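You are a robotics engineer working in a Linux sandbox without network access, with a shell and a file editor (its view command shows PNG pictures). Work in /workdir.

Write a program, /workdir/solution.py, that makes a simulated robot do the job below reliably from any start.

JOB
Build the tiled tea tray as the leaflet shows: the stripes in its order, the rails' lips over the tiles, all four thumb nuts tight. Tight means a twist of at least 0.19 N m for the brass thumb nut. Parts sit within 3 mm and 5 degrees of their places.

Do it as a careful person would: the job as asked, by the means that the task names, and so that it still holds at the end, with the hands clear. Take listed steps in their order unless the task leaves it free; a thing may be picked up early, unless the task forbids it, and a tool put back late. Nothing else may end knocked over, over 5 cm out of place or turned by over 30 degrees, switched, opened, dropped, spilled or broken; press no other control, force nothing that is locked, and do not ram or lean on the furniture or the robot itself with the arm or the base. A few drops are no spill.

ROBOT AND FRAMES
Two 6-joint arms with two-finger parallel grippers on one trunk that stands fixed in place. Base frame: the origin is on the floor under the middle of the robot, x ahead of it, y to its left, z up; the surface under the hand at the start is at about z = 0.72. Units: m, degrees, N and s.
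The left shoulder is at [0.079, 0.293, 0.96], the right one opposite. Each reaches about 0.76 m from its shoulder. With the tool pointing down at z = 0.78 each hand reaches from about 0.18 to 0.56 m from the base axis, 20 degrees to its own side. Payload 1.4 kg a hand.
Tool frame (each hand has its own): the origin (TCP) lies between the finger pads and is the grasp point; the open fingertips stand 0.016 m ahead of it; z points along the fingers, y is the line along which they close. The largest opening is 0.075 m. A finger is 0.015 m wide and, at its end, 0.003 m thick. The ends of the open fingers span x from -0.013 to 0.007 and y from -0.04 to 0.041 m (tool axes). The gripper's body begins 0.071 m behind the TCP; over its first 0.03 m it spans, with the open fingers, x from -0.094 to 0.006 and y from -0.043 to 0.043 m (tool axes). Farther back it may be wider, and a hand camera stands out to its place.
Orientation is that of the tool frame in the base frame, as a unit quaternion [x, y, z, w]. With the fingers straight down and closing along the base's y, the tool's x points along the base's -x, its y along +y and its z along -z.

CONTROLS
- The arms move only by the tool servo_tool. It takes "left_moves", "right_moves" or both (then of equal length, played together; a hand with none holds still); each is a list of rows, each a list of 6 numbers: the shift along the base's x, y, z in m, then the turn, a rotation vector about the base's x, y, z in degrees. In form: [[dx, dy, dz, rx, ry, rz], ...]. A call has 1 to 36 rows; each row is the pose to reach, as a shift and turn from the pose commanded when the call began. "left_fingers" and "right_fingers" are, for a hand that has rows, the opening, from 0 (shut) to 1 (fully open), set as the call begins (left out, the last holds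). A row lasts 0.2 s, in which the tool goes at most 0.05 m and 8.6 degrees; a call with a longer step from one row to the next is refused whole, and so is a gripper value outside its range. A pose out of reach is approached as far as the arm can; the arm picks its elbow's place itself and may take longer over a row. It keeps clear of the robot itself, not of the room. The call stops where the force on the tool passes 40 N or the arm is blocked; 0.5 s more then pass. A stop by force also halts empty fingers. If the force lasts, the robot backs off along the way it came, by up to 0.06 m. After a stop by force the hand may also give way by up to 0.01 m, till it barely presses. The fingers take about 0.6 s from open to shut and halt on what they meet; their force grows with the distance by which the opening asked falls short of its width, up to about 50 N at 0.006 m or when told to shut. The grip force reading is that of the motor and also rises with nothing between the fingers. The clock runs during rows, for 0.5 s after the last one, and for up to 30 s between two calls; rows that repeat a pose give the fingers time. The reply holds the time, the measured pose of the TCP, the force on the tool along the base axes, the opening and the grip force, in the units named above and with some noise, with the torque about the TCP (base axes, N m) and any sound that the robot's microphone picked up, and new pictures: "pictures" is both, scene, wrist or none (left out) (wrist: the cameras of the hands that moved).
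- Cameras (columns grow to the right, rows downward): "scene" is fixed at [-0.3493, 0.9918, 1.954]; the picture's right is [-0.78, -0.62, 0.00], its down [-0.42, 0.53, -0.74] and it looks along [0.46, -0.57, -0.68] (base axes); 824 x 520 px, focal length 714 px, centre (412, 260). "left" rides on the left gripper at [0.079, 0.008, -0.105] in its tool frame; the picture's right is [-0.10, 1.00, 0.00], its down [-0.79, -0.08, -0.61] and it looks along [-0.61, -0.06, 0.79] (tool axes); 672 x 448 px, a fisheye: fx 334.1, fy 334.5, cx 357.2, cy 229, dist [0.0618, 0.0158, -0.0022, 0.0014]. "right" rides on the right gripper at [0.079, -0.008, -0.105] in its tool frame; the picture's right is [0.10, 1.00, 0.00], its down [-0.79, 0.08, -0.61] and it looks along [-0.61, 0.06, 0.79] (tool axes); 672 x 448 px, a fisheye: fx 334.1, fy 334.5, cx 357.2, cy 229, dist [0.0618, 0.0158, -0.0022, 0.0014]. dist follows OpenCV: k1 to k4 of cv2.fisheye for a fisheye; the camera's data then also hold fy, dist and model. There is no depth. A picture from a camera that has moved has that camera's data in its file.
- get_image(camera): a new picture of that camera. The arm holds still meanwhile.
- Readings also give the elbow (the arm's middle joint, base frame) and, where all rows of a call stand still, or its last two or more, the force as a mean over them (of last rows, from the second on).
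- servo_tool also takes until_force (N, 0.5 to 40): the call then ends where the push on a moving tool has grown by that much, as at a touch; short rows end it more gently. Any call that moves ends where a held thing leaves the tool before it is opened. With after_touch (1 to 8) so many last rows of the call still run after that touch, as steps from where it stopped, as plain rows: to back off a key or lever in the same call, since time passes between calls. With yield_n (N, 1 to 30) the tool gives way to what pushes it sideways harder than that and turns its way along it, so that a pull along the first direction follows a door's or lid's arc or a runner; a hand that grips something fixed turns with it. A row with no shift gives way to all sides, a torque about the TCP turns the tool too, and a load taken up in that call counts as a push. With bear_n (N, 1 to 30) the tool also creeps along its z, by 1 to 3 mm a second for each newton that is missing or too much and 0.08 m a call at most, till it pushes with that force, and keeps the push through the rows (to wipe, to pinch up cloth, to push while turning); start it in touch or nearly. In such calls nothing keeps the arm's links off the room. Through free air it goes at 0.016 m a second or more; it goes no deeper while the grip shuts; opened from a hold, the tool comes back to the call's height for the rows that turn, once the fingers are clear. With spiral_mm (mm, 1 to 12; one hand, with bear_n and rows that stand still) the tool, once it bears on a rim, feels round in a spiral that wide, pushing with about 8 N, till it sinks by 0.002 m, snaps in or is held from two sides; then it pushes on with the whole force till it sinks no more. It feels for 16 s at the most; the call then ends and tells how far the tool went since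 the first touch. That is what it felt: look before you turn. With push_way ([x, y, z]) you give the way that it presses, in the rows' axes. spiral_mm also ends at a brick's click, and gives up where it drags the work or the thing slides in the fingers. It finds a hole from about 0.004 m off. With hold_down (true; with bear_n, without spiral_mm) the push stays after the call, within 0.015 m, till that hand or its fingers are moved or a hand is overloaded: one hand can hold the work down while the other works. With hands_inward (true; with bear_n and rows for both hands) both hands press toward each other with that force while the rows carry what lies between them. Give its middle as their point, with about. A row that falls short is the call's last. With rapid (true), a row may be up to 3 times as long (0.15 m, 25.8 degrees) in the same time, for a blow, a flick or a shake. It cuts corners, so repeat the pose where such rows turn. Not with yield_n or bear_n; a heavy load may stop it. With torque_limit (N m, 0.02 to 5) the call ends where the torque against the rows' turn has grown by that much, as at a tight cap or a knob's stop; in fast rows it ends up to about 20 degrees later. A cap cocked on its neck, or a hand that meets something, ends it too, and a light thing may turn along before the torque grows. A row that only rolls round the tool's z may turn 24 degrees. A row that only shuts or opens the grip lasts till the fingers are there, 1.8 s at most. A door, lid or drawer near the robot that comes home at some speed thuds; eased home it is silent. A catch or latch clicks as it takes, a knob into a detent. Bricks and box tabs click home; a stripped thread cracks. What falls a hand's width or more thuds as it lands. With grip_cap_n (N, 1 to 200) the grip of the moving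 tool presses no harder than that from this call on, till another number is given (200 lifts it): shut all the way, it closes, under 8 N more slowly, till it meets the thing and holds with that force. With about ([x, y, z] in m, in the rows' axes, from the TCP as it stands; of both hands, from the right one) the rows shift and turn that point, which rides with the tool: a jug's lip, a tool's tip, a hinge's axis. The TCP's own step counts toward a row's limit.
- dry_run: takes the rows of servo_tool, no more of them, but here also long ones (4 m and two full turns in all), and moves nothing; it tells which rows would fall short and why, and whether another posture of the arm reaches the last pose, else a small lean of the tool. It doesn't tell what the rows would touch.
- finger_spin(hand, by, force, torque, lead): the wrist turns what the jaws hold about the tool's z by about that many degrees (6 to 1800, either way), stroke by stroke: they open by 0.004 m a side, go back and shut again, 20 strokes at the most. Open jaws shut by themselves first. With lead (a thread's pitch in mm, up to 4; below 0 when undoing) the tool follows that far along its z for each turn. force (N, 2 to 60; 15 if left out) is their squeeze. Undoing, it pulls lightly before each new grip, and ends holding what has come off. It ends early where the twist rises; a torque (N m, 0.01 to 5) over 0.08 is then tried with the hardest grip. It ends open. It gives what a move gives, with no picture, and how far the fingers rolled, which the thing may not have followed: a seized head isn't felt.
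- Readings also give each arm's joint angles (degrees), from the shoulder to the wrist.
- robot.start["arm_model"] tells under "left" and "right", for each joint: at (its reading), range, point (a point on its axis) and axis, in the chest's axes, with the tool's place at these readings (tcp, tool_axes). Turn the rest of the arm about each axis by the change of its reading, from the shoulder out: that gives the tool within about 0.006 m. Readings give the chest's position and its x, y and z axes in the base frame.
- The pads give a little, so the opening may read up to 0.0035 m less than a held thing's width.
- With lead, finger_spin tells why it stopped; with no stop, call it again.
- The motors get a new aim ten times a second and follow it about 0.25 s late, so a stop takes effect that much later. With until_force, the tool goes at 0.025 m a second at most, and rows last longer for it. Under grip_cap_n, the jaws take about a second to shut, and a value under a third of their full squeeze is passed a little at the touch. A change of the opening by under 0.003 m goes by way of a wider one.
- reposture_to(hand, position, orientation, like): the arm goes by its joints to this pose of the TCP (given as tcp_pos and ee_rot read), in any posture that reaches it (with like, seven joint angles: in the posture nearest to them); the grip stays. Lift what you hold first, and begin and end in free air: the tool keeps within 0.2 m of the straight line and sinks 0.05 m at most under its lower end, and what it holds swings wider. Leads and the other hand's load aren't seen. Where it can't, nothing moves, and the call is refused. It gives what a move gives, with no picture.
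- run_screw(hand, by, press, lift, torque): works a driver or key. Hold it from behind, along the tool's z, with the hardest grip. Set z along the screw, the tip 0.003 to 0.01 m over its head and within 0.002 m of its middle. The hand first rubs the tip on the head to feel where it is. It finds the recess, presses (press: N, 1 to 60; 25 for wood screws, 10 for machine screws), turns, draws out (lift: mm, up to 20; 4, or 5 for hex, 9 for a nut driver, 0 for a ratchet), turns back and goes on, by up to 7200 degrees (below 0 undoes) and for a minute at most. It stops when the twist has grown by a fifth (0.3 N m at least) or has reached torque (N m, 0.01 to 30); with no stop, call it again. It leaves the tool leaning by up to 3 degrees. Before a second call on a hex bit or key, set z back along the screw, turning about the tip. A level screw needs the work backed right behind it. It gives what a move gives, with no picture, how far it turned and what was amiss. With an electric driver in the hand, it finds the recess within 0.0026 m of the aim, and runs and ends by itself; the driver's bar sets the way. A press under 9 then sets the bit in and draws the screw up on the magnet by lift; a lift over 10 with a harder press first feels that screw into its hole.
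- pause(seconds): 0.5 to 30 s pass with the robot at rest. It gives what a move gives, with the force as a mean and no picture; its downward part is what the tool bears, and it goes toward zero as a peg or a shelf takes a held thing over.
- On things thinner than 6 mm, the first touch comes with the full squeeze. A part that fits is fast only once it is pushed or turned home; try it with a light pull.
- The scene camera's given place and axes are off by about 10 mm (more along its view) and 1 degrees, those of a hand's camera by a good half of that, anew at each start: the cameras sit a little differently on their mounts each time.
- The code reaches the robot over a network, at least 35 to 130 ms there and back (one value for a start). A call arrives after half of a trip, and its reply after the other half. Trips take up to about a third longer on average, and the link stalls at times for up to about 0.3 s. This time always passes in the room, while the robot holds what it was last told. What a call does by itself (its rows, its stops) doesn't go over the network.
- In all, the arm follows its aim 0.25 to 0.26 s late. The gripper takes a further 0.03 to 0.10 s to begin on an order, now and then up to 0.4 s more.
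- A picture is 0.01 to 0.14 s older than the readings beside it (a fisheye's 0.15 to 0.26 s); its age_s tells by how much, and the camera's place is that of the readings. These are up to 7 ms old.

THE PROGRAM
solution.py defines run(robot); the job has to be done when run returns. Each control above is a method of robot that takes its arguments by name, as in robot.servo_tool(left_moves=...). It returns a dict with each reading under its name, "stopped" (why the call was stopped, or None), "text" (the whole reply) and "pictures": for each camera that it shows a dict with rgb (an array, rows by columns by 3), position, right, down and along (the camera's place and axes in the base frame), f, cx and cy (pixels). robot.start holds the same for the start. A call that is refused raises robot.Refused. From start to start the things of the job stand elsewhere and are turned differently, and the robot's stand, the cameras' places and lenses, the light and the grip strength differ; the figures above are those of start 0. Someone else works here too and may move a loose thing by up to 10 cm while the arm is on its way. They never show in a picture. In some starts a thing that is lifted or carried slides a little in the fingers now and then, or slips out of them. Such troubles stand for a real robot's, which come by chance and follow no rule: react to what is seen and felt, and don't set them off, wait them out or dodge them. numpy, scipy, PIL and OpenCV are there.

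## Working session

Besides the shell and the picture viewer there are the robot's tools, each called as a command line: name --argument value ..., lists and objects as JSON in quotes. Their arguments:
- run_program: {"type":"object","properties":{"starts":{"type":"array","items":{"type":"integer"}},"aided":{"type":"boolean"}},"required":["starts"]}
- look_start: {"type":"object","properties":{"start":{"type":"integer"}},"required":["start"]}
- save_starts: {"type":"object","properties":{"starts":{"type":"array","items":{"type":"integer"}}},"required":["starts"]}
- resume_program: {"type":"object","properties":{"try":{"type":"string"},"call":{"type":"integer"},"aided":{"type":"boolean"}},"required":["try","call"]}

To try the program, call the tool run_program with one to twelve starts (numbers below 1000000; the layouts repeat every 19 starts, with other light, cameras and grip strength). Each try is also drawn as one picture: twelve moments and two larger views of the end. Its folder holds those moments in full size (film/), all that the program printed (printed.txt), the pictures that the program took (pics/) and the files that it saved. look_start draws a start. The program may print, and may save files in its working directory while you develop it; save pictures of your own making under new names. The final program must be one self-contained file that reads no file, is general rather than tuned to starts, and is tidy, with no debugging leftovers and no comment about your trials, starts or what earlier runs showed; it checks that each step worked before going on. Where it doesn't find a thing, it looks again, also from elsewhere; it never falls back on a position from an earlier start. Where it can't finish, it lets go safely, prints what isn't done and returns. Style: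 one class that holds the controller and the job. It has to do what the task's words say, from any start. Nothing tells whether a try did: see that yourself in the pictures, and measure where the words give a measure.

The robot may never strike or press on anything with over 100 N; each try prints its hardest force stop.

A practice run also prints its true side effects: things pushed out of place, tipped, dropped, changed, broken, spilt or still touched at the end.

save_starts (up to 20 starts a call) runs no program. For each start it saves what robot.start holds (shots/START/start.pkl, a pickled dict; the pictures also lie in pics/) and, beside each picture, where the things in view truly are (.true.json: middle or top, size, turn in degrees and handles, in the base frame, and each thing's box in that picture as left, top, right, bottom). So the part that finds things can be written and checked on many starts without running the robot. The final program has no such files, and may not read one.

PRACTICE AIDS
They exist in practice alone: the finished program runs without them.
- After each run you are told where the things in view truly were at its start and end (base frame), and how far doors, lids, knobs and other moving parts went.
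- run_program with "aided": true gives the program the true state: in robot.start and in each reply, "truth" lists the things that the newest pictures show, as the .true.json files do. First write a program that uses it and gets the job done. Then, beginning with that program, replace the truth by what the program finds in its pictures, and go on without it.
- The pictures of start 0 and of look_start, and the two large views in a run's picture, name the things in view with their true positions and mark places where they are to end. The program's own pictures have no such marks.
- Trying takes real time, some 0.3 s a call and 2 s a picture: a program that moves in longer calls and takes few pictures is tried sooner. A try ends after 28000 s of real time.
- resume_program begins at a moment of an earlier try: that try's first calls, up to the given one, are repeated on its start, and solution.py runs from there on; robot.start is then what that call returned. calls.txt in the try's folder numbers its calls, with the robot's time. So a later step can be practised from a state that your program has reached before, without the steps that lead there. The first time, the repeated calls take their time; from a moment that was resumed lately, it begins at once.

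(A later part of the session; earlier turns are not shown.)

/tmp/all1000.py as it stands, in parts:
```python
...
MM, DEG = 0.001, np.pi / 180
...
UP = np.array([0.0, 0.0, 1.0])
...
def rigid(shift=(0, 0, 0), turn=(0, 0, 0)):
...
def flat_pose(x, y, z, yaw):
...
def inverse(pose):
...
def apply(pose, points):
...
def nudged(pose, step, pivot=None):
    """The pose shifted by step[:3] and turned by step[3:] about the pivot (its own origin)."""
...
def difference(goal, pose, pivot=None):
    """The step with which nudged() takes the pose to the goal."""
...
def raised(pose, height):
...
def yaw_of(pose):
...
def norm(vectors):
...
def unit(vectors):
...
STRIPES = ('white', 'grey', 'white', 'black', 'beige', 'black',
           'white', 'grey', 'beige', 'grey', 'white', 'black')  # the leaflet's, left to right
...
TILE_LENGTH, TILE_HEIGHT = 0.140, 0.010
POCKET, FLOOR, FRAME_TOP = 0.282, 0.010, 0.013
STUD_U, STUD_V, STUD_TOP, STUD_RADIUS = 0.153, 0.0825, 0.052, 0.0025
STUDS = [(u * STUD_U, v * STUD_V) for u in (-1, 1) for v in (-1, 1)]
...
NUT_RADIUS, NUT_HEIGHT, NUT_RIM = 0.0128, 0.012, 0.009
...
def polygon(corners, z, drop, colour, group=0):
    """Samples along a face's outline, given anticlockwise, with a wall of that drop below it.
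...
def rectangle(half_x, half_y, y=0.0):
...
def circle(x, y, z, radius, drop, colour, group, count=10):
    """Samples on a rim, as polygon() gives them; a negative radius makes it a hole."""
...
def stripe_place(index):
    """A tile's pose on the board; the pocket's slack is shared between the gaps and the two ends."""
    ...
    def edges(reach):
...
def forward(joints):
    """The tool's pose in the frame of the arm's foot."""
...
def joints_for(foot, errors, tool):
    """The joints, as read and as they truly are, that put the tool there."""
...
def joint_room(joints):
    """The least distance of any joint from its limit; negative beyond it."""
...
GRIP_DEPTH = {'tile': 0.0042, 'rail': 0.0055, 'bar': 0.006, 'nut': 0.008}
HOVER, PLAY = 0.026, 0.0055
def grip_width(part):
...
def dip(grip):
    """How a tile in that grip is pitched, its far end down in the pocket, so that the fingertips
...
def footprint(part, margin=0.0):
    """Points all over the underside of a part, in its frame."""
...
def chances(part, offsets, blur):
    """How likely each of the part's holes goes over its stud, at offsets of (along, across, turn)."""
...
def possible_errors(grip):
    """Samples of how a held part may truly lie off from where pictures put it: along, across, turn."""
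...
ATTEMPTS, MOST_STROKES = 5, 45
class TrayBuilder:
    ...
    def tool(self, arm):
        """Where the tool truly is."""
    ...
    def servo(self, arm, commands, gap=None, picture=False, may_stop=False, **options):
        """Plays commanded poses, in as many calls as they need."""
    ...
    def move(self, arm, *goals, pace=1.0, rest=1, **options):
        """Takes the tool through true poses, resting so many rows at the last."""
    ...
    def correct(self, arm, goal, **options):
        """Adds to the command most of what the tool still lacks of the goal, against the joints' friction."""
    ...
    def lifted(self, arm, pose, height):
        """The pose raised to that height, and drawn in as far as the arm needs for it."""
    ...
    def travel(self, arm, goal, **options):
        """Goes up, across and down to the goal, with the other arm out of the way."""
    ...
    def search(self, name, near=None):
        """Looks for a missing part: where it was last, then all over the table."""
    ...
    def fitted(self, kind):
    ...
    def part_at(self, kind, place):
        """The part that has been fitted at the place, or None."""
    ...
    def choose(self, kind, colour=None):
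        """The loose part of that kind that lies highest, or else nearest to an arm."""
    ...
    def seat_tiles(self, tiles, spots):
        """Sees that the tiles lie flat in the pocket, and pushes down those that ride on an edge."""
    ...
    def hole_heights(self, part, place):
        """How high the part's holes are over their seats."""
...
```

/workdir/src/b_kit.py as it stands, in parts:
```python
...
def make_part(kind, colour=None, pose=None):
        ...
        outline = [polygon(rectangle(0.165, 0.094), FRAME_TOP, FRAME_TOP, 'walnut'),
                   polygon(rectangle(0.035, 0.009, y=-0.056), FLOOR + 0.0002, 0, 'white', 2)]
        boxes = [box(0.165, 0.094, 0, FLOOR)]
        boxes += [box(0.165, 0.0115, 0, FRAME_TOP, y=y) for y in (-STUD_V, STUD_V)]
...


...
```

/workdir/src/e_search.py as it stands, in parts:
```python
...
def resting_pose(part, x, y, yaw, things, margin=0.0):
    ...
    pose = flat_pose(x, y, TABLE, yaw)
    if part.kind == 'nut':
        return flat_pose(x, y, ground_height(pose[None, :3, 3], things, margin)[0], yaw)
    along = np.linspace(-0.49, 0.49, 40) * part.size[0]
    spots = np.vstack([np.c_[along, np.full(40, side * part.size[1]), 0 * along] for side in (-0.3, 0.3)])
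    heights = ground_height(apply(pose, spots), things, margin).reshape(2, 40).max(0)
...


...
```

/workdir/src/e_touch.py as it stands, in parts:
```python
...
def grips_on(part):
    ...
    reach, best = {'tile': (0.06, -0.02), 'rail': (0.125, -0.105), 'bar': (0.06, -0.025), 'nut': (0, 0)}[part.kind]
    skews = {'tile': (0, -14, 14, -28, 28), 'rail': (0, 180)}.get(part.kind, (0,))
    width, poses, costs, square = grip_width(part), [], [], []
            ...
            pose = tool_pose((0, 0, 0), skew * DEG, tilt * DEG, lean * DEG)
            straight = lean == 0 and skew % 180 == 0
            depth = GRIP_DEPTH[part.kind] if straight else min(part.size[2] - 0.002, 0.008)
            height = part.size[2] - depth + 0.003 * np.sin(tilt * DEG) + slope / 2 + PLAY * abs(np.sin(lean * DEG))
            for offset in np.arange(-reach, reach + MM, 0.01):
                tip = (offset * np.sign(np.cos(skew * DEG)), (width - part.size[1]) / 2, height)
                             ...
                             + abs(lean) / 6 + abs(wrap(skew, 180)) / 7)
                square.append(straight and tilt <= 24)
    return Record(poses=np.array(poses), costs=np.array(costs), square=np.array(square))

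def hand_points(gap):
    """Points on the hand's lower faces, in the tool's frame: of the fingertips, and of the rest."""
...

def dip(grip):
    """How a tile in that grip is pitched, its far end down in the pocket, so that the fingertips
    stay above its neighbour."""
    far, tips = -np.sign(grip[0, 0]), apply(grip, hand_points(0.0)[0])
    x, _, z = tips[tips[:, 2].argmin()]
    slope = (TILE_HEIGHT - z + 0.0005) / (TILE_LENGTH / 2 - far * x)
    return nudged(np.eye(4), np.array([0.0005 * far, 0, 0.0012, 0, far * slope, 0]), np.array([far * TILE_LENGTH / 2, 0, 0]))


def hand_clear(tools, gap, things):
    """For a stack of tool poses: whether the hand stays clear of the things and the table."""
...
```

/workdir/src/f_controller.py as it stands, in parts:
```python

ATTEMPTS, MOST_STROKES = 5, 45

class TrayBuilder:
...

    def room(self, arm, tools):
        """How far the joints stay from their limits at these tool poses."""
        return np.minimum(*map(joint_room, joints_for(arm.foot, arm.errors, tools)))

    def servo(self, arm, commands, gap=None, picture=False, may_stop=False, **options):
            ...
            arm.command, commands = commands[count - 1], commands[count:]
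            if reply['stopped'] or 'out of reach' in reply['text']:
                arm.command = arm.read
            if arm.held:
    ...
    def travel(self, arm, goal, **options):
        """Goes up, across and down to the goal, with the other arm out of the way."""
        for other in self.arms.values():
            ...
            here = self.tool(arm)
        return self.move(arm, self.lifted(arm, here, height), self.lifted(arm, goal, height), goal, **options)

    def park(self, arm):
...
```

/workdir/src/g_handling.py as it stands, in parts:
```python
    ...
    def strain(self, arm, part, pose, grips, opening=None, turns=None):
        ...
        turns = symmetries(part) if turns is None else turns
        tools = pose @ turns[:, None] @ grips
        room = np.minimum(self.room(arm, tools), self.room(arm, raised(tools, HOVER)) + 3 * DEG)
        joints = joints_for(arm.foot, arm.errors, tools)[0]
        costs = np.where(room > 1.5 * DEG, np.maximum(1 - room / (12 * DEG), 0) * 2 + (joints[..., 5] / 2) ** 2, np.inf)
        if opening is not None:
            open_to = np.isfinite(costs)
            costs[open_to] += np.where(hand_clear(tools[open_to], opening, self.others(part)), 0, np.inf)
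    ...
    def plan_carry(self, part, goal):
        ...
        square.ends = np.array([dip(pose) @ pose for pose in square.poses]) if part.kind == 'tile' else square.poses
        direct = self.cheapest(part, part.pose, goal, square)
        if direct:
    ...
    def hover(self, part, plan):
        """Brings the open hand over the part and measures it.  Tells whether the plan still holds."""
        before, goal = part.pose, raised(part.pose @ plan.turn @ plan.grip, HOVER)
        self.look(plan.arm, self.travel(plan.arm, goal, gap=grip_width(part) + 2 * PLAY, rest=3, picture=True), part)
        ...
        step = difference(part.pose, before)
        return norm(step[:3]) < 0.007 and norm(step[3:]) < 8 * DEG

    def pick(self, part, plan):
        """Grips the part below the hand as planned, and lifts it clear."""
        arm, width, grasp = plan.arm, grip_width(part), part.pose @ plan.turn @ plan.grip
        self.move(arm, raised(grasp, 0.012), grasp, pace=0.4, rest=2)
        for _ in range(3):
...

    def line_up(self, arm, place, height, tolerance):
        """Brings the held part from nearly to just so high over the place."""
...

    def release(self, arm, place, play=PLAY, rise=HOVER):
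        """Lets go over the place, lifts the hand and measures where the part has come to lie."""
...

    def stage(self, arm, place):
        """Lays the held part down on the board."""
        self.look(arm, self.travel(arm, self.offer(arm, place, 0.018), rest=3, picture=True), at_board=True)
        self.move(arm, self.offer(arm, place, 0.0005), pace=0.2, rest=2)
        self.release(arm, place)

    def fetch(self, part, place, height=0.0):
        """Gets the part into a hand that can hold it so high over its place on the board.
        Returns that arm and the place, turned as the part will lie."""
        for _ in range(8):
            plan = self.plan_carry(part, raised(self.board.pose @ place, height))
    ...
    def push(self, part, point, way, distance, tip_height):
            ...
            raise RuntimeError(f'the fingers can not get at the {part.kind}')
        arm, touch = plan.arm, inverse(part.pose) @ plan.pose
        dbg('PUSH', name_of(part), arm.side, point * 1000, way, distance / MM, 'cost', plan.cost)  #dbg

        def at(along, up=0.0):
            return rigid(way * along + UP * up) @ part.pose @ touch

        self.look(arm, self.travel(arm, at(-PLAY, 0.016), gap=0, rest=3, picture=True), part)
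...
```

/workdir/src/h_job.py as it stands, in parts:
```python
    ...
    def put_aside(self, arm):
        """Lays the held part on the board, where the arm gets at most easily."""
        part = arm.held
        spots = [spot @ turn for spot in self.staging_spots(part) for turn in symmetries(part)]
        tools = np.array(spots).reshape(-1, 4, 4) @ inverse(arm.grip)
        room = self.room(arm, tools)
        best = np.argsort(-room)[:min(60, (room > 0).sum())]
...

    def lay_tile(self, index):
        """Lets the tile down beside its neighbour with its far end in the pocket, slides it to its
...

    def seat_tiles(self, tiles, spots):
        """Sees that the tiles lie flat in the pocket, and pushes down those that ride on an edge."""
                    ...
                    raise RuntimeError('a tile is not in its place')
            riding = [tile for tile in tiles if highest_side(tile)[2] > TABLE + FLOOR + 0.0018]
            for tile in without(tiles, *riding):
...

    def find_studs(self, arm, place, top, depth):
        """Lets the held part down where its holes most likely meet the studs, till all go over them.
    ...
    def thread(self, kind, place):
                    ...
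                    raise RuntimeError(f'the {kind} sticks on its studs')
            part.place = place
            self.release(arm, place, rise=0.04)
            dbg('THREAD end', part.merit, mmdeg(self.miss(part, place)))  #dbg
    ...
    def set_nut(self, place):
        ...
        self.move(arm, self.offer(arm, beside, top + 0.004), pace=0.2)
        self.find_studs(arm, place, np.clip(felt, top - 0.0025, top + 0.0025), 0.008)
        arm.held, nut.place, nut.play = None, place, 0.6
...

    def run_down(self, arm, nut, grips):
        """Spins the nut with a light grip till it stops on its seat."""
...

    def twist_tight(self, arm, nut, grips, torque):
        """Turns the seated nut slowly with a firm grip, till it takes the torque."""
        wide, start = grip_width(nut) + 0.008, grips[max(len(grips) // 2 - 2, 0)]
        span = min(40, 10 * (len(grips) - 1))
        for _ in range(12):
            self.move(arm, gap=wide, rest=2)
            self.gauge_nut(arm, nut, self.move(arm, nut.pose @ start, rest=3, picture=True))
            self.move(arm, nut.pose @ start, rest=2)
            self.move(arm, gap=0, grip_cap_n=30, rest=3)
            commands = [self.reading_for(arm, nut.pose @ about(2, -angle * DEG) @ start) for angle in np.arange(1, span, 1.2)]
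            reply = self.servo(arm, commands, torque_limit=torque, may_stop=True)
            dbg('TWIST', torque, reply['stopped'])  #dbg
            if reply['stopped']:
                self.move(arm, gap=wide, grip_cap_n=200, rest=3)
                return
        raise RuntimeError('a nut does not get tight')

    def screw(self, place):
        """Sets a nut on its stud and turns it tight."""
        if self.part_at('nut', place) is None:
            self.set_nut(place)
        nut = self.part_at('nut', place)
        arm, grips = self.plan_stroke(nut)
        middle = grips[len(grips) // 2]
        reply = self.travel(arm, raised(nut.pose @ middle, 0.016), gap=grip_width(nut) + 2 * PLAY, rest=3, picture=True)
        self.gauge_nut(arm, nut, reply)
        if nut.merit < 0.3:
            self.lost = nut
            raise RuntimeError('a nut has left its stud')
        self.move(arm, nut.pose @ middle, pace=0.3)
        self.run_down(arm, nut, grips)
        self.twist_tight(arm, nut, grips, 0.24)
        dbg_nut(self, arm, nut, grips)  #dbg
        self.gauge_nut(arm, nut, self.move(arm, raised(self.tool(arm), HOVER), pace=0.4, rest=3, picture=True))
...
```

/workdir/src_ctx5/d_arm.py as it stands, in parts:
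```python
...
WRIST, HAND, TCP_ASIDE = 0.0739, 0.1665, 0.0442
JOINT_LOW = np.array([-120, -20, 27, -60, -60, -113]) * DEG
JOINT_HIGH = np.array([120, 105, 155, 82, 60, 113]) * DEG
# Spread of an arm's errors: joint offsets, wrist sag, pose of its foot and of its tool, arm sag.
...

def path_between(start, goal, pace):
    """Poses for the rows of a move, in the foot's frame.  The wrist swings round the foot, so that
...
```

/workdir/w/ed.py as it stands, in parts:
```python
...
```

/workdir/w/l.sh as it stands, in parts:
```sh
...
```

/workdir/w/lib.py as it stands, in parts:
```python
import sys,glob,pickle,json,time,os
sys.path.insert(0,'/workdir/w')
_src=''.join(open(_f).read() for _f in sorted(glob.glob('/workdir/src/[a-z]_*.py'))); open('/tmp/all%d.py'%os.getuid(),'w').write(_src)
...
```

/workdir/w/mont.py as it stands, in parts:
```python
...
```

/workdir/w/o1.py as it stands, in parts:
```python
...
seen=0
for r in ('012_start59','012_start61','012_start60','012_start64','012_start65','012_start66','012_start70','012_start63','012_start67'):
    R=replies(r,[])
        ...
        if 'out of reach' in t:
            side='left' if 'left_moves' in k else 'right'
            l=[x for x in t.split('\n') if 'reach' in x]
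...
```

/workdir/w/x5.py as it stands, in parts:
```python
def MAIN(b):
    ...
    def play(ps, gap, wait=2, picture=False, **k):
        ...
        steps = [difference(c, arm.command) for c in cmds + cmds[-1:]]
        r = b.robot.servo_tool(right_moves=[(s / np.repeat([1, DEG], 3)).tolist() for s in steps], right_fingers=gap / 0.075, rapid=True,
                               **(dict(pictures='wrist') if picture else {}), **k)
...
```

```bash
cd /workdir && export OMP_NUM_THREADS=1; python - <<'E'
import sys; sys.path.insert(0,'w')
from ed import *
sub('b_kit',"""                   polygon(rectangle(0.035, 0.009, y=-0.056), FLOOR + 0.0002, 0, 'white', 2)]
""","""                   polygon(rectangle(0.035, 0.009, y=-0.056), FLOOR + 0.0002, 0, 'white', 2),
                   polygon(rectangle(0.141, 0.071)[::-1], FRAME_TOP, FRAME_TOP - FLOOR, 'walnut', -2)]
        outline += [circle(x, y, STUD_TOP, STUD_RADIUS, 0, 'brass', -1, 12) for x, y in STUDS]
""")
sub('b_kit',"""    the given group, sides along y in the next.\"\"\"""","""    the given group, sides along y in the next; negative groups are faint edges.\"\"\"""")
sub('d_arm',"""def path_between(""","""def stand_room(foot, read):
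    \"\"\"How far the gripper and its camera stay from the box round the robot's stand, which no arm enters.\"\"\"
    x, y, z = np.moveaxis(read[..., :3, :] @ np.array([(-0.037, 0, -0.057, 1), (0.086, 0, -0.133, 1)]).T, -2, 0)
    beyond = np.maximum(np.stack([x - 0.142, np.abs(y) - 0.417, z - foot[2, 3] + 0.106], -1), 0)
    return (norm(beyond) - (0.09, 0.035)).min(-1)


def path_between(""")
sub('d_arm',"JOINT_LOW = np.array([-120, -20, 27,","JOINT_LOW = np.array([-120, -12, 27,")
sub('d_arm',"JOINT_HIGH = np.array([120, 105, 155,","JOINT_HIGH = np.array([120, 105, 152,")
sub('f_controller',"""        \"\"\"How far the joints stay from their limits at these tool poses.\"\"\"
        return np.minimum(*map(joint_room, joints_for(arm.foot, arm.errors, tools)))""",
"""        \"\"\"How far, as an angle, the arm stays from its limits at these tool poses.\"\"\"
        read, true = joints_for(arm.foot, arm.errors, tools)
        return np.min([joint_room(read), joint_room(true), (stand_room(arm.foot, arm.foot @ forward(read)) - 0.005) / 0.15], 0)""")
sub('f_controller',"""            if reply['stopped'] or 'out of reach' in reply['text']:
                arm.command = arm.read""","""            if reply['stopped'] or f'row {count}:' in reply['text']:
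                arm.command = arm.read""")
sub('f_controller',"""        return self.move(arm, self.lifted(arm, here, height), self.lifted(arm, goal, height), goal, **options)
""","""        reply = self.move(arm, self.lifted(arm, here, height), self.lifted(arm, goal, height), goal, **options)
        lag, usual = difference(arm.read, arm.command), np.repeat([1.5 * MM, 0.4 * DEG], 3)
        arm.command = nudged(arm.command, 0.6 * (lag - np.clip(lag, -usual, usual)))
        return reply
""")
sub('f_controller',"""Goes up, across and down to the goal, with the other arm out of the way.""","""Goes up, across and down to the goal, with the other arm out of the way.  An unusual lag
        there is allowed for from then on.""")
E
python - <<'E'
import pickle,re
D=pickle.load(open('/workdir/runs/013_start2/dry.pkl','rb'))
print([d[4] for d in D if d[4].count(',')>3 and re.search(r'row \d+, \d+, \d+',d[4])][0])
import sys; sys.path.insert(0,'/workdir/w')
from lib import *
R=replies('012_start64',[]); print([l for n in (496,498) for l in R[n][2]['text'].split('\n') if 'reach' in l], [len(R[n][1]['left_moves']) for n in (496,498)])
R=replies('012_start61',[]); print([l for n in (135,187,180) for l in R[n][2]['text'].split('\n') if 'reach' in l], [len(R[n][1]['right_moves']) for n in (135,187,180)])
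E
python w/bm.py -q; grep -h INSPECT runs/012_start71/log.txt runs/012_start75/log.txt | cut -c1-110 | head -60
```

```text
ALL rms [0.56 0.61 0.71] >1.5: [ 8 11 19] >2.2: [2 4 8] 433
 199  503.6 INSPECT tile-white 0.94 [0.4 -0.2 -0.5 -0.5 -0.1 0.4]
 199  503.6 INSPECT tile-white 0.90 [0.8 0.8 -0.5 -1.6 -0.1 0.3]
 199  503.6 INSPECT tile-beige 0.91 [0.6 -0.4 -0.4 -0.9 -0.1 0.2]
 199  503.6 INSPECT tile-grey 0.90 [-0.6 1.4 -0.1 -0.2 0.1 0.4]
 199  503.6 INSPECT tile-black 0.71 [-1.0 0.9 0.5 1.3 -0.4 0.3]
 199  503.6 INSPECT tile-white 0.92 [0.5 0.1 -0.5 -0.3 -0.1 0.3]
 199  503.6 INSPECT tile-grey 0.86 [0.5 1.0 -0.0 -0.3 -0.1 0.1]
 199  503.6 INSPECT tile-white 0.86 [-1.8 0.4 1.3 -0.0 1.2 -0.4]
 199  503.6 INSPECT tile-grey 0.76 [0.1 1.6 0.1 1.2 -0.2 -0.1]
 199  503.6 INSPECT tile-black 0.80 [-0.3 0.2 -0.3 1.4 -0.0 0.2]
 199  503.6 INSPECT tile-black 0.76 [-0.0 -0.2 0.1 -2.5 -0.0 0.4]
 199  503.6 INSPECT tile-beige 0.75 [-0.4 0.6 -0.2 -0.7 0.4 -0.8]
 211  544.4 INSPECT tile-white 0.93 [0.4 -0.3 -0.5 -0.4 -0.1 0.4]
 211  544.4 INSPECT tile-white 0.91 [0.8 0.7 -0.5 -1.6 -0.1 0.3]
 211  544.4 INSPECT tile-beige 0.91 [0.6 -0.5 -0.4 -1.0 -0.1 0.2]
 211  544.4 INSPECT tile-grey 0.89 [-0.6 1.4 -0.1 -0.1 0.0 0.4]
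 211  544.4 INSPECT tile-black 0.69 [-1.1 1.5 1.0 2.1 0.1 -0.2]
 211  544.4 INSPECT tile-white 0.90 [0.4 -0.0 -0.4 -0.6 -0.1 0.3]
 211  544.4 INSPECT tile-grey 0.86 [0.5 0.9 0.0 -0.1 -0.0 0.1]
 211  544.4 INSPECT tile-white 0.86 [-1.7 0.3 1.3 0.1 1.2 -0.4]
 211  544.4 INSPECT tile-grey 0.77 [0.1 0.2 -0.3 -0.8 -0.3 -0.9]
 211  544.4 INSPECT tile-black 0.79 [-0.3 0.1 -0.2 1.3 -0.1 0.2]
 211  544.4 INSPECT tile-black 0.73 [-0.0 -0.2 0.1 -2.6 -0.2 0.4]
 211  544.4 INSPECT tile-beige 0.75 [-0.4 0.3 -0.3 -0.7 0.3 -0.9]
 223  584.5 INSPECT tile-white 0.94 [0.5 -0.3 -0.4 -0.5 -0.1 0.5]
 223  584.5 INSPECT tile-white 0.91 [0.8 0.7 -0.4 -1.6 -0.0 0.3]
 223  584.5 INSPECT tile-beige 0.91 [0.6 -0.5 -0.4 -1.0 0.0 0.2]
 223  584.5 INSPECT tile-grey 0.90 [-0.6 1.4 -0.0 -0.1 0.1 0.4]
 223  584.5 INSPECT tile-black 0.70 [-0.7 1.5 1.1 1.9 0.4 -0.3]
 223  584.5 INSPECT tile-white 0.92 [0.5 0.1 -0.4 -0.4 -0.1 0.2]
 223  584.5 INSPECT tile-grey 0.85 [0.6 0.9 0.0 -0.2 -0.0 0.1]
 223  584.5 INSPECT tile-white 0.86 [-0.8 0.4 0.9 -0.3 0.9 -0.5]
 223  584.5 INSPECT tile-grey 0.83 [0.4 -0.4 0.2 -2.2 0.4 -0.2]
 223  584.5 INSPECT tile-black 0.80 [-0.3 0.2 -0.2 1.3 -0.0 0.2]
 223  584.5 INSPECT tile-black 0.75 [0.0 -0.3 0.2 -2.4 -0.1 0.5]
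 223  584.5 INSPECT tile-beige 0.75 [-0.3 0.3 -0.3 -0.7 0.4 -0.9]
 235  625.2 INSPECT tile-white 0.94 [0.4 -0.2 -0.4 -0.4 -0.1 0.4]
 235  625.2 INSPECT tile-white 0.91 [0.8 0.7 -0.4 -1.6 -0.0 0.3]
 235  625.2 INSPECT tile-beige 0.91 [0.6 -0.5 -0.4 -1.0 0.0 0.2]
 235  625.2 INSPECT tile-grey 0.90 [-0.6 1.4 0.0 -0.2 0.1 0.4]
 235  625.2 INSPECT tile-black 0.71 [-0.7 -0.1 -0.3 -2.5 -0.9 0.7]
 235  625.2 INSPECT tile-white 0.94 [0.5 -0.0 -0.4 -0.2 -0.0 0.2]
 235  625.2 INSPECT tile-grey 0.86 [0.5 1.0 0.1 -0.4 -0.0 0.1]
 235  625.2 INSPECT tile-white 0.84 [-0.4 0.7 -0.2 0.6 -0.0 -0.3]
 235  625.2 INSPECT tile-grey 0.82 [0.3 0.0 -0.0 0.0 0.2 -0.3]
 235  625.2 INSPECT tile-black 0.79 [-0.3 0.2 -0.2 1.3 0.0 0.2]
 235  625.2 INSPECT tile-black 0.74 [-0.1 -0.2 0.2 -2.6 -0.1 0.4]
 235  625.2 INSPECT tile-beige 0.75 [-0.4 0.4 -0.2 -0.7 0.3 -0.9]
 193  465.3 INSPECT tile-black 0.72 [2.3 -2.8 2.5 -2.1 1.1 0.4]
 201  485.7 INSPECT tile-black 0.73 [1.9 -1.7 2.9 1.2 0.5 0.7]
 209  505.8 INSPECT tile-black 0.73 [1.8 -1.6 2.7 1.5 0.4 0.7]
 217  525.7 INSPECT tile-black 0.74 [2.0 -1.5 2.7 1.1 0.6 0.8]
 227  548.7 INSPECT tile-black 0.72 [1.9 -1.3 2.5 1.7 0.5 0.8]
 235  568.6 INSPECT tile-black 0.72 [1.6 -1.5 2.6 1.0 0.6 0.9]
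 243  588.9 INSPECT tile-black 0.70 [1.6 -1.6 2.6 0.4 0.6 0.9]
 251  608.9 INSPECT tile-black 0.71 [1.7 -1.2 1.1 -6.1 0.4 0.8]
 261  630.5 INSPECT tile-black 0.74 [0.4 -0.6 1.0 -8.3 0.1 0.8]
 269  649.4 INSPECT tile-black 0.76 [0.4 1.9 0.0 2.6 0.3 0.5]
 275  677.3 INSPECT tile-white 0.91 [0.7 1.1 -0.7 -0.7 -0.2 0.1]
 275  677.3 INSPECT tile-white 0.91 [1.0 1.0 -0.7 -1.1 -0.2 0.2]Traceback (most recent call last):
  File "<stdin>", line 3, in <module>
IndexError: list index out of range
```

```bash
cd /workdir && export OMP_NUM_THREADS=1; python - <<'E'
import pickle,re
D=pickle.load(open('/workdir/runs/013_start2/dry.pkl','rb'))
print([(d[3],d[4]) for d in D if re.search(r'row \d+, \d+',d[4])][:1])
import sys; sys.path.insert(0,'/workdir/w')
from lib import *
R=replies('012_start64',[]); print([l for n in (496,498) for l in R[n][2]['text'].split('\n') if 'reach' in l], [len(R[n][1]['left_moves']) for n in (496,498)])
R=replies('012_start61',[]); print([l for n in (135,187,180) for l in R[n][2]['text'].split('\n') if 'reach' in l], [len(R[n][1]['right_moves']) for n in (135,187,180)])
E
bash w/l.sh 012_start64 492 500 200; echo; bash w/l.sh 012_start60 52 58 200; echo; bash w/l.sh 012_start65 88 92 200
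```

```text
[(3, "right hand would fall short: row 2, 3 (row 2: the arm would meet the robot's body; short by 0.005 m and 1.0 degrees; no clear posture reaches the last pose from here)")]
["left hand out of reach, approached as far as the arm can: row 10 (row 10: the arm can't take that pose from this posture; short by 0.001 m and 3.0 degrees)", "left hand out of reach, approached as far as the arm can: row 3 (row 3: the arm can't take that pose from this posture; short by 0.015 m and 1.0 degrees)"] [11, 5]
["right hand out of reach, approached as far as the arm can: row 1 (row 1: the arm would meet the robot's body; short by 0.003 m and 0.0 degrees)", "right hand out of reach, approached as far as the arm can: row 5 (row 5: the arm would meet the robot's body; short by 0.001 m and 7.0 degrees)", "right hand out of reach, approached as far as the arm can: row 1 (row 1: the arm would meet the robot's body; short by 0.013 m and 0.0 degrees)"] [5, 15, 2]
492 . l [572.3 158.5 780.5 37.3] lag [0 0 0 0 0 0] F [-10 3.3 0.6] Mz -0.12 G 5 gap 24.1 stopped in row 5 (left hand): the torque grew by the amount asked; the commanded pose is now the measured one 
493 . l [585.5 163.5 778.9 42.3] lag [4.8 1.4 0.9 0.5 -1.4 0.3] F [-6.1 2.0 0.2] Mz 01 G 0 gap 33.6 PIC 
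493 look [-0.4 -1.3 -0.2 -0.1 0.1 -0.3] fix [-1.3 -1.3 -0.8 0 0.6 0.3] share 0.61
493 NUT 0.75 [0.1 0.1 2.1]
494 . l [577.1 172.0 773.0 -84.8] lag [-6.7 1.2 -5.6 -1.4 2.7 1.1] F [4.7 -2.3 -7.1] Mz 08 G 12 gap 25.4 
495 . l [585.0 165.6 779.4 42.3] lag [3.9 2.2 1.4 0.7 -1.1 0] F [-5.1 1.4 0.3] Mz 00 G 0 gap 33.3 PIC 
495 board slid [6.2 -1.1 0 0 0 -1.3]
495 look [0.1 1.4 -0.1 0.1 0 0.2] fix [-1.3 0.1 -0.9 0.1 0.6 0.5] share 0.59
495 NUT 0.70 [0 0 2.2]
496 . l [577.9 171.0 772.6 -83.0] lag [0 0 0 0 0 0] F [4.9 -2.5 -6.5] Mz 0.13 G 11 gap 25.4 OOR 
497 . l [582.6 169.9 774.3 -83.6] lag [0 0 0 0 0 0] F [-4.6 0.7 3.7] Mz 01 G 0 gap 36.0 OOR PIC 
497 look [0.9 1.0 1.6 -0.2 -0.8 -0.2] fix [-0.5 1.1 0.7 -0.1 -0.2 0.2] share 0.49
497 NUT 0.71 [-0.2 0.2 2.3]
498 . l [584.1 169.7 774.7 -83.3] lag [0 0 0 0 0 0] F [-2.0 0.7 1.0] Mz 01 G 14 gap 25.1 OOR 
499 . l [557.8 162.9 774.8 38.9] lag [-27.3 2.7 -1.9 -1.4 4.6 -1.3] F [-3.2 -0.3 2.7] Mz 09 G 0 gap 32.8 PIC 
499 board slid [2.9 2.9 0 0 0 0.4]
499 look [0.3 -1.8 -0.9 0.2 1.0 -0.3] fix [-0.2 -0.9 -0.3 0.1 0.8 -0.1] share 0.66
499 NUT 0.72 [0.1 0.1 2.3]
500 . l [586.6 175.8 783.2 -87.6] lag [0.1 3.1 5.0 1.1 -0.4 0.1] F [4.3 0.1 9.3] Mz 07 G 1 gap 18.7 

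52 . l [347.3 147.4 799.4 -87.6] lag [0.6 1.2 -1.5 0.2 -0.2 0] F [1.1 -0.2 -1.2] Mz 04 G 58 gap 27.5 PIC 
52 firm [-0.3 -0.1 0 0 0 0] fix [0.9 -1.0 -0.8 -0.3 0.1 0] share 0.84 held 0.58 [-105.4 3.0 25.5] [0 -0.3 0.3]
52 line_up [0.4 0.9 -0.2 0.3 0 0.1]
53 . l [347.3 147.4 800 -87.6] lag [1.2 0.9 -1.0 0.3 -0.2 0.1] F [2.0 0.4 -0.9] Mz 02 G 58 gap 27.5 PIC 
53 firm [0 -0.3 0 0 0 0] fix [0.8 -1.3 -0.7 -0.3 0.1 0] share 0.84 held 0.59 [-105.4 3.0 25.4] [0 -0.1 0.3]
53 line_up [0.7 0.8 0.6 0.1 0 0.1]
54 . l [346.7 149.2 786.4 -87.6] lag [0.1 1.3 0 0.1 0.1 0] F [-1.3 0.6 0.9] Mz 03 G 58 gap 27.5 PIC 
54 firm [-0.4 -1.4 0.2 0 0 0.1] fix [0.5 -2.8 -0.6 -0.3 0.1 0.1] share 0.82 held 0.59 [-105.4 3.0 25.4] [0 -0.5 0.3]
54 PECK rail aim [0 0 0] at [0 0 -9.8 -0.1 0.5 0.1] ends [-8.4 -11.2] [ True True]
55 . l [347.3 149.4 773.9 -87.7] lag [0.4 0.1 0.2 -0.2 0 0] F [0.5 -0.5 0.9] Mz 00 G 58 gap 27.7 PIC 
55 firm [0 0.8 0 0 0 -0.2] fix [0.4 -2.1 -0.6 -0.2 0 -0.2] share 0.69 held 0.49 [-106.0 2.6 25.6] [0 -1.1 -0.5]
55 THREAD down [-0.4 1.8 -0.8 0 0.4 0.5]
56 . l [346.6 147.1 760.4 -88.1] lag [0.2 -1.9 0 -0.1 0 0.1] F [-0.5 0.1 3.4] Mz 02 G 58 gap 27.7 PIC 
56 firm [0.5 1.2 0.1 -0.1 0 0.2] fix [0.9 -0.9 -0.5 -0.3 0 0.1] share 0.74 held 0.52 [-105.5 2.6 25.7] [0 0.1 -0.5]
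56 THREAD down [0.8 1.5 2.4 0 -1.3 0.4]
56 TROUBLE the rail sticks on its studs
57 . l [346.6 147.1 760.3 -88.1] lag [0.2 -1.9 -0.1 -0.1 0 0.1] F [-0.8 -0.6 2.2] Mz 03 G 58 gap 27.7 
58 . l [343.9 147.8 813.9 -88.2] lag [-3.0 0.4 0 0 0.2 -0.1] F [0.4 0.1 -2.9] Mz 04 G 58 gap 27.7 

88 . l [550 192.1 797.3 -89.3] lag [-0.2 -2.1 -0.4 -0.9 -0.1 -0.2] F [-1.9 0.5 1.3] Mz 02 G 51 gap 27.6 PIC 
88 firm [0 -0.2 -0.2 0 0 0] fix [0.4 -1.7 0 -0.1 -0.1 -0.1] share 0.78 held 0.55 [103.1 2.6 22.7] [-0.1 -8.0 0.1]
88 line_up [-1.3 -0.3 1.7 -0.1 0.8 0]
89 . l [550.3 191.9 797.2 -89.4] lag [0.4 -3.1 -0.3 -1.1 0 -0.4] F [-5.1 2.5 0.5] Mz 01 G 52 gap 27.6 PIC 
89 firm [0.3 0 0.1 0 0 0] fix [0.7 -1.7 0 -0.1 -0.1 -0.1] share 0.77 held 0.54 [102.7 2.6 22.3] [-0.1 -8.1 0.1]
89 line_up [-1.0 -0.7 1.5 0 0.5 -0.2]
90 . l [549.3 191.5 783.3 -89.3] lag [0 -1.1 -0.3 -0.6 -0.1 0] F [5.2 -0.6 1.0] Mz 00 G 51 gap 27.6 PIC 
90 firm [0 0.4 -0.1 0 0 0] fix [0.8 -1.2 -0.1 -0.1 -0.1 -0.1] share 0.77 held 0.43 [102.1 2.6 23.1] [-0.1 -8.3 0]
90 PECK rail aim [0.1 0.2 0] at [-0.2 -0.1 -8.9 -0.1 0.7 0.1] ends [-6.9 -10.8] [ True True]
91 . l [549.3 191.5 772.7 -89.3] lag [0.2 0 0.7 -0.4 -0.1 0.1] F [2.7 0.5 1.3] Mz 01 G 51 gap 27.6 PIC 
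91 firm [-0.2 0.5 0 0 0 0] fix [0.6 -0.8 0 -0.1 -0.1 0] share 0.80 held 0.58 [101.5 2.6 23.6] [-0.1 -12.9 0]
91 THREAD down [-0.3 0 9.1 -0.1 5.0 0.1]
91 TROUBLE the rail sticks on its studs
92 . l [549.3 191.5 772.7 -89.3] lag [0.2 0 0.7 -0.3 -0.2 0.1] F [1.8 1.5 1.9] Mz 02 G 51 gap 27.6 
```

```bash
cd /workdir && export OMP_NUM_THREADS=1; python - <<'E'
import sys; sys.path.insert(0,'w')
from ed import *
sub('f_controller',"""            if reply['stopped'] or f'row {count}:' in reply['text']:
                arm.command = arm.read""","""            lag = difference(arm.read, arm.command)
            if reply['stopped'] or 'out of reach' in reply['text'] and (norm(lag[:3]) > 0.012 or norm(lag[3:]) > 4 * DEG):
                arm.command = arm.read""")
sub('f_controller',"0.6 * (lag - np.clip(lag, -usual, usual))","0.8 * (lag - np.clip(lag, -usual, usual))")
# tiles
between('e_touch','def dip(grip):','def hand_clear','''def dip(grip):
    """How a tile in that grip is pitched, its far end on the pocket's floor, so that the fingertips
    stay above its neighbour."""
    far, tips = -np.sign(grip[0, 0]), apply(grip, hand_points(0.0)[0])
    x, _, z = tips[tips[:, 2].argmin()]
    slope = (TILE_HEIGHT + 0.0035 - z) / (TILE_LENGTH / 2 - far * x)
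    return nudged(np.eye(4), np.array([0, 0, 0, 0, far * slope, 0]), np.array([far * TILE_LENGTH / 2, 0, 0]))


''')
sub('e_touch',"square.append(straight and tilt <= 24)","square.append(straight and tilt <= 24 and (part.kind != 'tile' or offset < 0.015))")
sub('e_touch',"""def hand_points(gap):""",'''def upright(part, pose):
    """The pose by which a part is gripped: a nut that leans is taken as if it lay level."""
    if part.kind != 'nut':
        return pose
    return flat_pose(*(pose[:3, 3] + NUT_HEIGHT / 2 * (pose[:3, 2] - UP)), yaw_of(pose))


def leans(part):
    return part.kind == 'nut' and part.pose[2, 2] < np.cos(6 * DEG)


def hand_points(gap):''')
between('e_touch',"            straight = lean == 0","            for offset in","""            straight = lean == 0 and skew % 180 == 0
            depth = GRIP_DEPTH[part.kind] if straight else 0.0055 if part.kind == 'nut' else 0.008
            height = part.size[2] - depth + 0.003 * np.sin(tilt * DEG) + slope / 2 + PLAY * abs(np.sin(lean * DEG))
""")
sub('e_touch',"'rail': (0, 180)}.get","'rail': (0, 180), 'nut': (0, 7)}.get")
sub('g_handling',"""        tools = pose @ turns[:, None] @ grips
""","""        tools = upright(part, pose) @ turns[:, None] @ grips
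""")
sub('g_handling',"""        if opening is not None:
            open_to""","""        if part.kind == 'nut':
            costs += 12 * np.abs(tools[..., :3, 1] @ pose[:3, 2])
        if opening is not None:
            open_to""")
sub('g_handling',"direct = self.cheapest(part, part.pose, goal, square)","direct = None if leans(part) else self.cheapest(part, part.pose, goal, square)")
sub('g_handling',"raised(part.pose @ plan.turn @ plan.grip, HOVER)","raised(upright(part, part.pose) @ plan.turn @ plan.grip, HOVER)")
sub('g_handling',"""        return norm(step[:3]) < 0.007 and norm(step[3:]) < 8 * DEG
""","""        if part.kind == 'nut':
            return norm(step[:3]) < 0.007 and (plan.spot is not None or not leans(part))
        return norm(step[:3]) < 0.007 and norm(step[3:]) < 8 * DEG
""")
sub('g_handling',"""        arm, width, grasp = plan.arm, grip_width(part), part.pose @ plan.turn @ plan.grip
""","""        part.pose = upright(part, part.pose)
        arm, width, grasp = plan.arm, grip_width(part), part.pose @ plan.turn @ plan.grip
""")
between('g_handling',"    def line_up(","    def release(",'''    def line_up(self, arm, place, height, tolerances, tries=6):
        """Brings the held part from nearly to just so high over the place: along, across and up."""
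        lever = arm.held.size[0] / 2 * (arm.held.kind != 'nut')
        for index in range(tries):
            off = np.abs(self.miss(arm.held, place, height))
            dbg('line_up', mmdeg(self.miss(arm.held, place, height)))  #dbg
            if (off[:3] + lever * np.array([0, 0.7 * off[5], 0.5 * off[4]]) < np.multiply(tolerances, MM + index * MM / 7)).all():
                return
            self.look(arm, self.correct(arm, self.offer(arm, place, height), picture=True), firm=True)

''')
between('g_handling',"    def stage(","    def fetch(",'''    def stage(self, arm, place):
        """Lays the held part down on the board; it is let go a little higher if its pose is in doubt."""
        self.look(arm, self.travel(arm, self.offer(arm, place, 0.018), rest=3, picture=True), at_board=True)
        doubt = arm.held.kind == 'nut' or arm.held.merit < 0.3 or self.room(arm, self.offer(arm, place)) < 0
        if doubt:
            arm.grip = arm.first_grip
        self.move(arm, self.offer(arm, place, 0.003 if doubt else 0.0005), pace=0.2, rest=2, may_stop=True)
        self.release(arm, place)

''')
sub('h_job',"""        part = arm.held
        spots =""","""        part = arm.held
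        if part.kind == 'nut' or part.merit < 0.3:
            arm.grip = arm.first_grip
        spots =""")
between('h_job',"    def lay_tile(","    def seat_tiles(",'''    def insert(self, arm, place):
        """No finger fits between two tiles.  So the tile comes down pitched and beside its neighbour,
        slides to its place, and is set against the pocket's far wall; let go, its near end drops in."""
        tile, far = arm.held, -np.sign(inverse(arm.grip)[0, 0])
        crowding = [apply(inverse(self.board.pose) @ other.pose, footprint(other))[:, 0].max()
                    - (place[0, 3] - tile.size[1] / 2) for other in self.fitted('tile')]
        aside, high = 0.0035 + max([0.0] + crowding), 0.0048

        def pitched(ahead, right=0.0):
            return rigid((right, 0, 0)) @ place @ rigid((far * ahead, 0, 0)) @ dip(inverse(arm.grip))

        self.bring(arm, pitched(-0.003, aside), 0.018)
        self.look(arm, self.move(arm, self.offer(arm, pitched(-0.003, aside), high), pace=0.3, rest=3, picture=True), at_board=True)
        self.line_up(arm, pitched(-0.003), high, (1.5, 0.7, 1.4))
        end = apply(inverse(self.board.pose @ place) @ tile.pose, (far * TILE_LENGTH / 2, 0, 0))
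        down = -UP * (end[2] - 0.0003)
        ahead = (self.board.pose @ place)[:3, 0] * (far * (TILE_LENGTH / 2 + 0.003) - end[0])
        shifts = [down * k / 3 for k in (1, 2, 3, 3)] + [down + ahead * k / 3 for k in (1, 2, 3, 3, 3)]
        self.look(arm, self.servo(arm, [rigid(shift) @ arm.command for shift in shifts], picture=True), firm=True)
        self.line_up(arm, pitched(0.001), 0.0003, (1.4, 0.9, 1.8), 3)
        dbg('insert', mmdeg(self.miss(tile, pitched(0.001))))  #dbg
        tile.place = place
        self.release(arm, place, 0.003)

    def lay_tile(self, index):
        """Lays a tile in its place, and has a closer look at it unless it plainly lies well."""
        tile = self.part_at('tile', stripe_place(index))
        if tile is None:
            tile = self.choose('tile', STRIPES[index])
            self.insert(*self.fetch(tile, stripe_place(index)))
            off, tile.play = self.miss(tile, tile.place), 0.8
            dbg('TILE', index, 'merit', tile.merit, mmdeg(off))  #dbg
            if tile.merit > 0.62 and (np.abs(off[:2]) < (0.002, 0.0016)).all() and tile.pose[2, 2] > 1 - 1e-9:
                return
        self.seat_tiles([tile], [tile.place[:3, 3]])

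''')
sub('h_job',"TABLE + FLOOR + 0.0018]","TABLE + FLOOR + 0.002]")
between('h_job',"    def find_studs(","            part.place = place\n",'''    def find_studs(self, arm, place, top, depths):
        """Lets the held part down where its holes most likely meet the studs, till all go over them
        to those depths.  Each miss tells more of where they are.  The studs' tips are top over the seat."""
        part, errors = arm.held, possible_errors(inverse(arm.grip))
        odds = np.ones(len(errors))
        for _ in range(10):
            options = errors[:300]
            along, across, turn = -options[(chances(part, errors - options[:, None], 0.5 * MM).prod(-1) @ odds).argmax()]
            aim = place @ flat_pose(along, across, 0, turn)
            self.hold_at(arm, aim, top + 0.004)
            self.line_up(arm, aim, top + 0.004, (0.7, 0.7, 1.4))
            for depth in depths:
                self.hold_at(arm, aim, top - depth, 0.07)
                over = self.hole_heights(part, place) < top - 0.4 * depth
                dbg('PECK', part.kind, 'aim', np.r_[along / MM, across / MM, turn / DEG], 'at', mmdeg(self.miss(part, place, top)),  #dbg
                    'ends', (self.hole_heights(part, place) - top) / MM, over)  #dbg
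                if not over.all():
                    break
            else:
                return aim
            likely = chances(part, errors + self.miss(part, place)[[0, 1, 5]], 0.4 * MM)
            odds *= (0.1 + np.where(over, likely, 1 - likely)).prod(-1)
        raise RuntimeError(f'the {part.kind} does not go over its studs')

    def thread(self, kind, place):
        """Lowers a rail or a bar over its two studs."""
        part = self.part_at(kind, place)
        if part is None:
            part = self.choose(kind)
            arm, place = self.fetch(part, place)
            top = STUD_TOP - place[2, 3]
            self.bring(arm, rigid(-0.025 * unit(place[:3, 3] * (1, 1, 0))) @ place, top + 0.012)
            aim = self.find_studs(arm, place, top, (0.009, top / 2 + 0.003))
            self.move(arm, self.offer(arm, aim, 0.004), pace=0.1, rest=2)
''')
sub('h_job',"top + 0.0025), 0.008)","top + 0.0025), (0.008,))")
between('h_job',"    def run_down(","    def screw(",'''    def twist_tight(self, arm, nut, grips, torque):
        """Turns the nut slowly with a firm grip.  Tells whether it takes the torque."""
        start = nut.pose @ grips[max(len(grips) // 2 - 2, 0)]
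        self.move(arm, start, rest=2)
        self.correct(arm, start)
        self.move(arm, gap=0, grip_cap_n=40, rest=4)
        angles = np.arange(1, min(36, 10 * len(grips) - 10)) * DEG
        reply = self.servo(arm, [nudged(arm.command, np.r_[0, 0, 0, -angle * UP], self.read_point(arm, nut.pose[:3, 3]))
                                 for angle in angles], torque_limit=torque, may_stop=True)
        dbg('TWIST', torque, reply['stopped'], reply[arm.side + '_moment'])  #dbg
        self.move(arm, gap=grip_width(nut) + 0.008, grip_cap_n=200, rest=3)
        return 'torque' in (reply['stopped'] or '')

    def run_down(self, arm, nut, grips):
        """Spins the nut with a light grip till it resists or sinks no more, then twists it tight."""
        heights, resists = [], False
        for _ in range(MOST_STROKES):
            reply = self.swing(arm, nut, grips[0], grip_width(nut) + 0.008, picture=True)
            heights.append(self.gauge_nut(arm, nut, reply))
            stalled = len(heights) > 4 and np.mean(heights[-5:-3]) - np.mean(heights[-2:]) < 0.0003
            if (resists or stalled) and heights[-1] < 0.004:
                resists = False
                if self.twist_tight(arm, nut, grips, TIGHT):
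                    return
                heights = heights[-1:]
            else:
                goal = raised(grips[-1], -0.0015 * (len(heights) < 4 and heights[-1] > 0.005))
                resists = self.swing(arm, nut, goal, 0.018, grip_cap_n=16, torque_limit=0.1, may_stop=True)['stopped']
        raise RuntimeError('a nut does not get tight')

''')
sub('h_job',"""        self.twist_tight(arm, nut, grips, 0.24)
""","")
sub('f_controller',"ATTEMPTS, MOST_STROKES = 5, 45","ATTEMPTS, MOST_STROKES, TIGHT = 5, 36, 0.25")
sub('f_controller',"""    def room(self, arm, tools):""",'''    def read_point(self, arm, point):
        """Where a point near the tool is, in the terms of the arm's readings."""
        return apply(arm.read @ inverse(self.tool(arm)), point)

    def room(self, arm, tools):''')
sub('g_handling',"""        arm, touch = plan.arm, inverse(part.pose) @ plan.pose
""","""        arm, seen = plan.arm, part.pose
""")
sub('g_handling',"""            return rigid(way * along + UP * up) @ part.pose @ touch
""","""            moved = (apply(part.pose @ inverse(seen), point) - point) * (1, 1, 0)
            return rigid(moved + way * along + UP * up) @ plan.pose
""")
E
cat w/mock.py w/m_all.sh
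```

```text
"kinematic stand-in: checks control flow and planning only.  python w/mock.py world.pkl [steps] [quiet]"
from lib import *
import lib
G=vars(lib)
class Mock:
    class Refused(Exception): pass
    def __init__(s,b): s.b=b; s.cmd={k:a.command for k,a in b.arms.items()}; s.gap={k:a.gap for k,a in b.arms.items()}; s.t=0; s.n=0; s.pics=0
    def reply(s,text='',pic=None,stopped=None):
        r=dict(stopped=stopped,text=text,t=s.t,pictures={})
        for k,P in s.cmd.items():
            v=cv2.Rodrigues(P[:3,:3])[0].ravel(); a=norm(v)
            r[k+'_tcp_pos']=P[:3,3]; r[k+'_ee_rot']=np.r_[unit(v)*np.sin(a/2),np.cos(a/2)]; r[k+'_finger_gap']=s.gap[k]; r[k+'_force']=[0,0,0]; r[k+'_moment']=[0,0,0]; r[k+'_finger_force']=0
            if pic: r['pictures'][k]=dict(rgb=np.full((448,672,3),128,np.uint8),f=334.,fy=334.,cx=336,cy=224,dist=[.06,.015,0,0])
        s.n+=1; s.pics+=bool(pic); S.calls=s.n; S.t=s.t
        return r
    def servo_tool(s,**k):
        stopped=None
        for side in SIDES:
            rows=k.get(side+'_moves')
            if rows is None: continue
            assert 0<len(rows)<=36
            P0=prev=s.cmd[side]; m=3 if k.get('rapid') else 1
            for row in rows:
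                P=nudged(P0,np.array(row)*np.repeat([1,DEG],3)); d=difference(P,prev); prev=P
                if norm(d[:3])>.05*m or norm(d[3:])>8.6*DEG*m: raise s.Refused('step %s'%mmdeg(d))
                arm=s.b.arms[side]
                if joint_room(backward(inverse(arm.foot)@P))<-8.1*DEG: print('OOR row')
                tool=true_tool(arm.foot,arm.errors,P)
                if CHECK and not arm.held and not hand_clear((arm.fix@tool)[None],min(s.gap[side],k.get(side+'_fingers',1)*.075)+.003*(s.gap[side]>.01),[t for t in s.b.others() if t.kind!='nut' and t.kind!='tile' or 0])[0]: print('HIT?',s.n,where(tool))
            s.cmd[side]=P; s.t+=.2*len(rows)+.6
            if side+'_fingers' in k:
                g=k[side+'_fingers']*.075; tool=true_tool(arm.foot,arm.errors,P); tip=apply(arm.fix@tool,(0,0,TIP-.002))
                if side+'_fingers' in k and len(rows)>2: tip0=apply(arm.fix@true_tool(arm.foot,arm.errors,P0),(0,0,TIP-.002))
                else: tip0=tip
                for p in s.b.parts:
                    q=apply(inverse(p.pose),tip0)
                    if abs(q[0])<p.size[0]/2 and abs(q[1])<.006 and 0<q[2]<p.size[2] and s.gap[side]>grip_width(p)-.002:
                        g=max(g,grip_width(p)-.0007)
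                        if k.get('torque_limit') and p.kind=='nut':
                            z=(s.b.board.pose@p.place)[2,3]; p.pose=raised(p.pose,-min(.0006,p.pose[2,3]-z))
                            if p.pose[2,3]-z<1e-4: stopped='twist'
                s.gap[side]=g
            elif k.get('torque_limit'): stopped='twist'
        return s.reply(pic=k.get('pictures'),stopped=stopped)
CHECK=os.environ.get('CHECK')
def fit_loose(views,part,*a,**k): return .8
def polish(views,parts,free,*a,**k): return np.eye(sum(f[1].shape[1] for f in free))
G.update(clearness=lambda *a:.8,fit_loose=fit_loose,fit_seated=lambda *a:.8,register=lambda *a:.8,polish=polish,shift_to_edges=lambda *a,**k:None,measure=lambda *a:None,dbg_look=lambda *a:None,dbg_servo=lambda *a:None,mask_hand=lambda *a:None,mask_part=lambda *a:None)
def world(path):
    st=pickle.load(open(path,'rb')); st=st[1] if isinstance(st,tuple) else st
    b=TrayBuilder.__new__(TrayBuilder); vars(b).update(st); b.lost=None
    for i,p in enumerate(b.parts):
        b.parts[i]=make_part(p.kind,p.colour,p.pose); b.parts[i].place=getattr(p,'place',None)
    for a in b.arms.values(): a.sure_fix=a.fix=np.eye(4)
    b.board=make_part('board',pose=b.board.pose); b.robot=Mock(b); return b
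if __name__=='__main__':
    S.log=True
    b=world(sys.argv[1]); t=time.time()
    try: b.carry_on(eval(sys.argv[2]) if len(sys.argv)>2 else range(21))
    finally: print('calls',b.robot.n,'pics',b.robot.pics,'sim',b.robot.t,'cpu',time.time()-t)
for l in "$@"; do echo "== $l $(CHECK=1 python w/mock.py w/world$l.pkl 2>&1 | grep -E 'TROUBLE|Error|calls|OOR|HIT' | cut -c1-150 | awk '{c[$1 $3 $4]++; if(c[$1 $3 $4]<3) print}' | head -8)"; done
```

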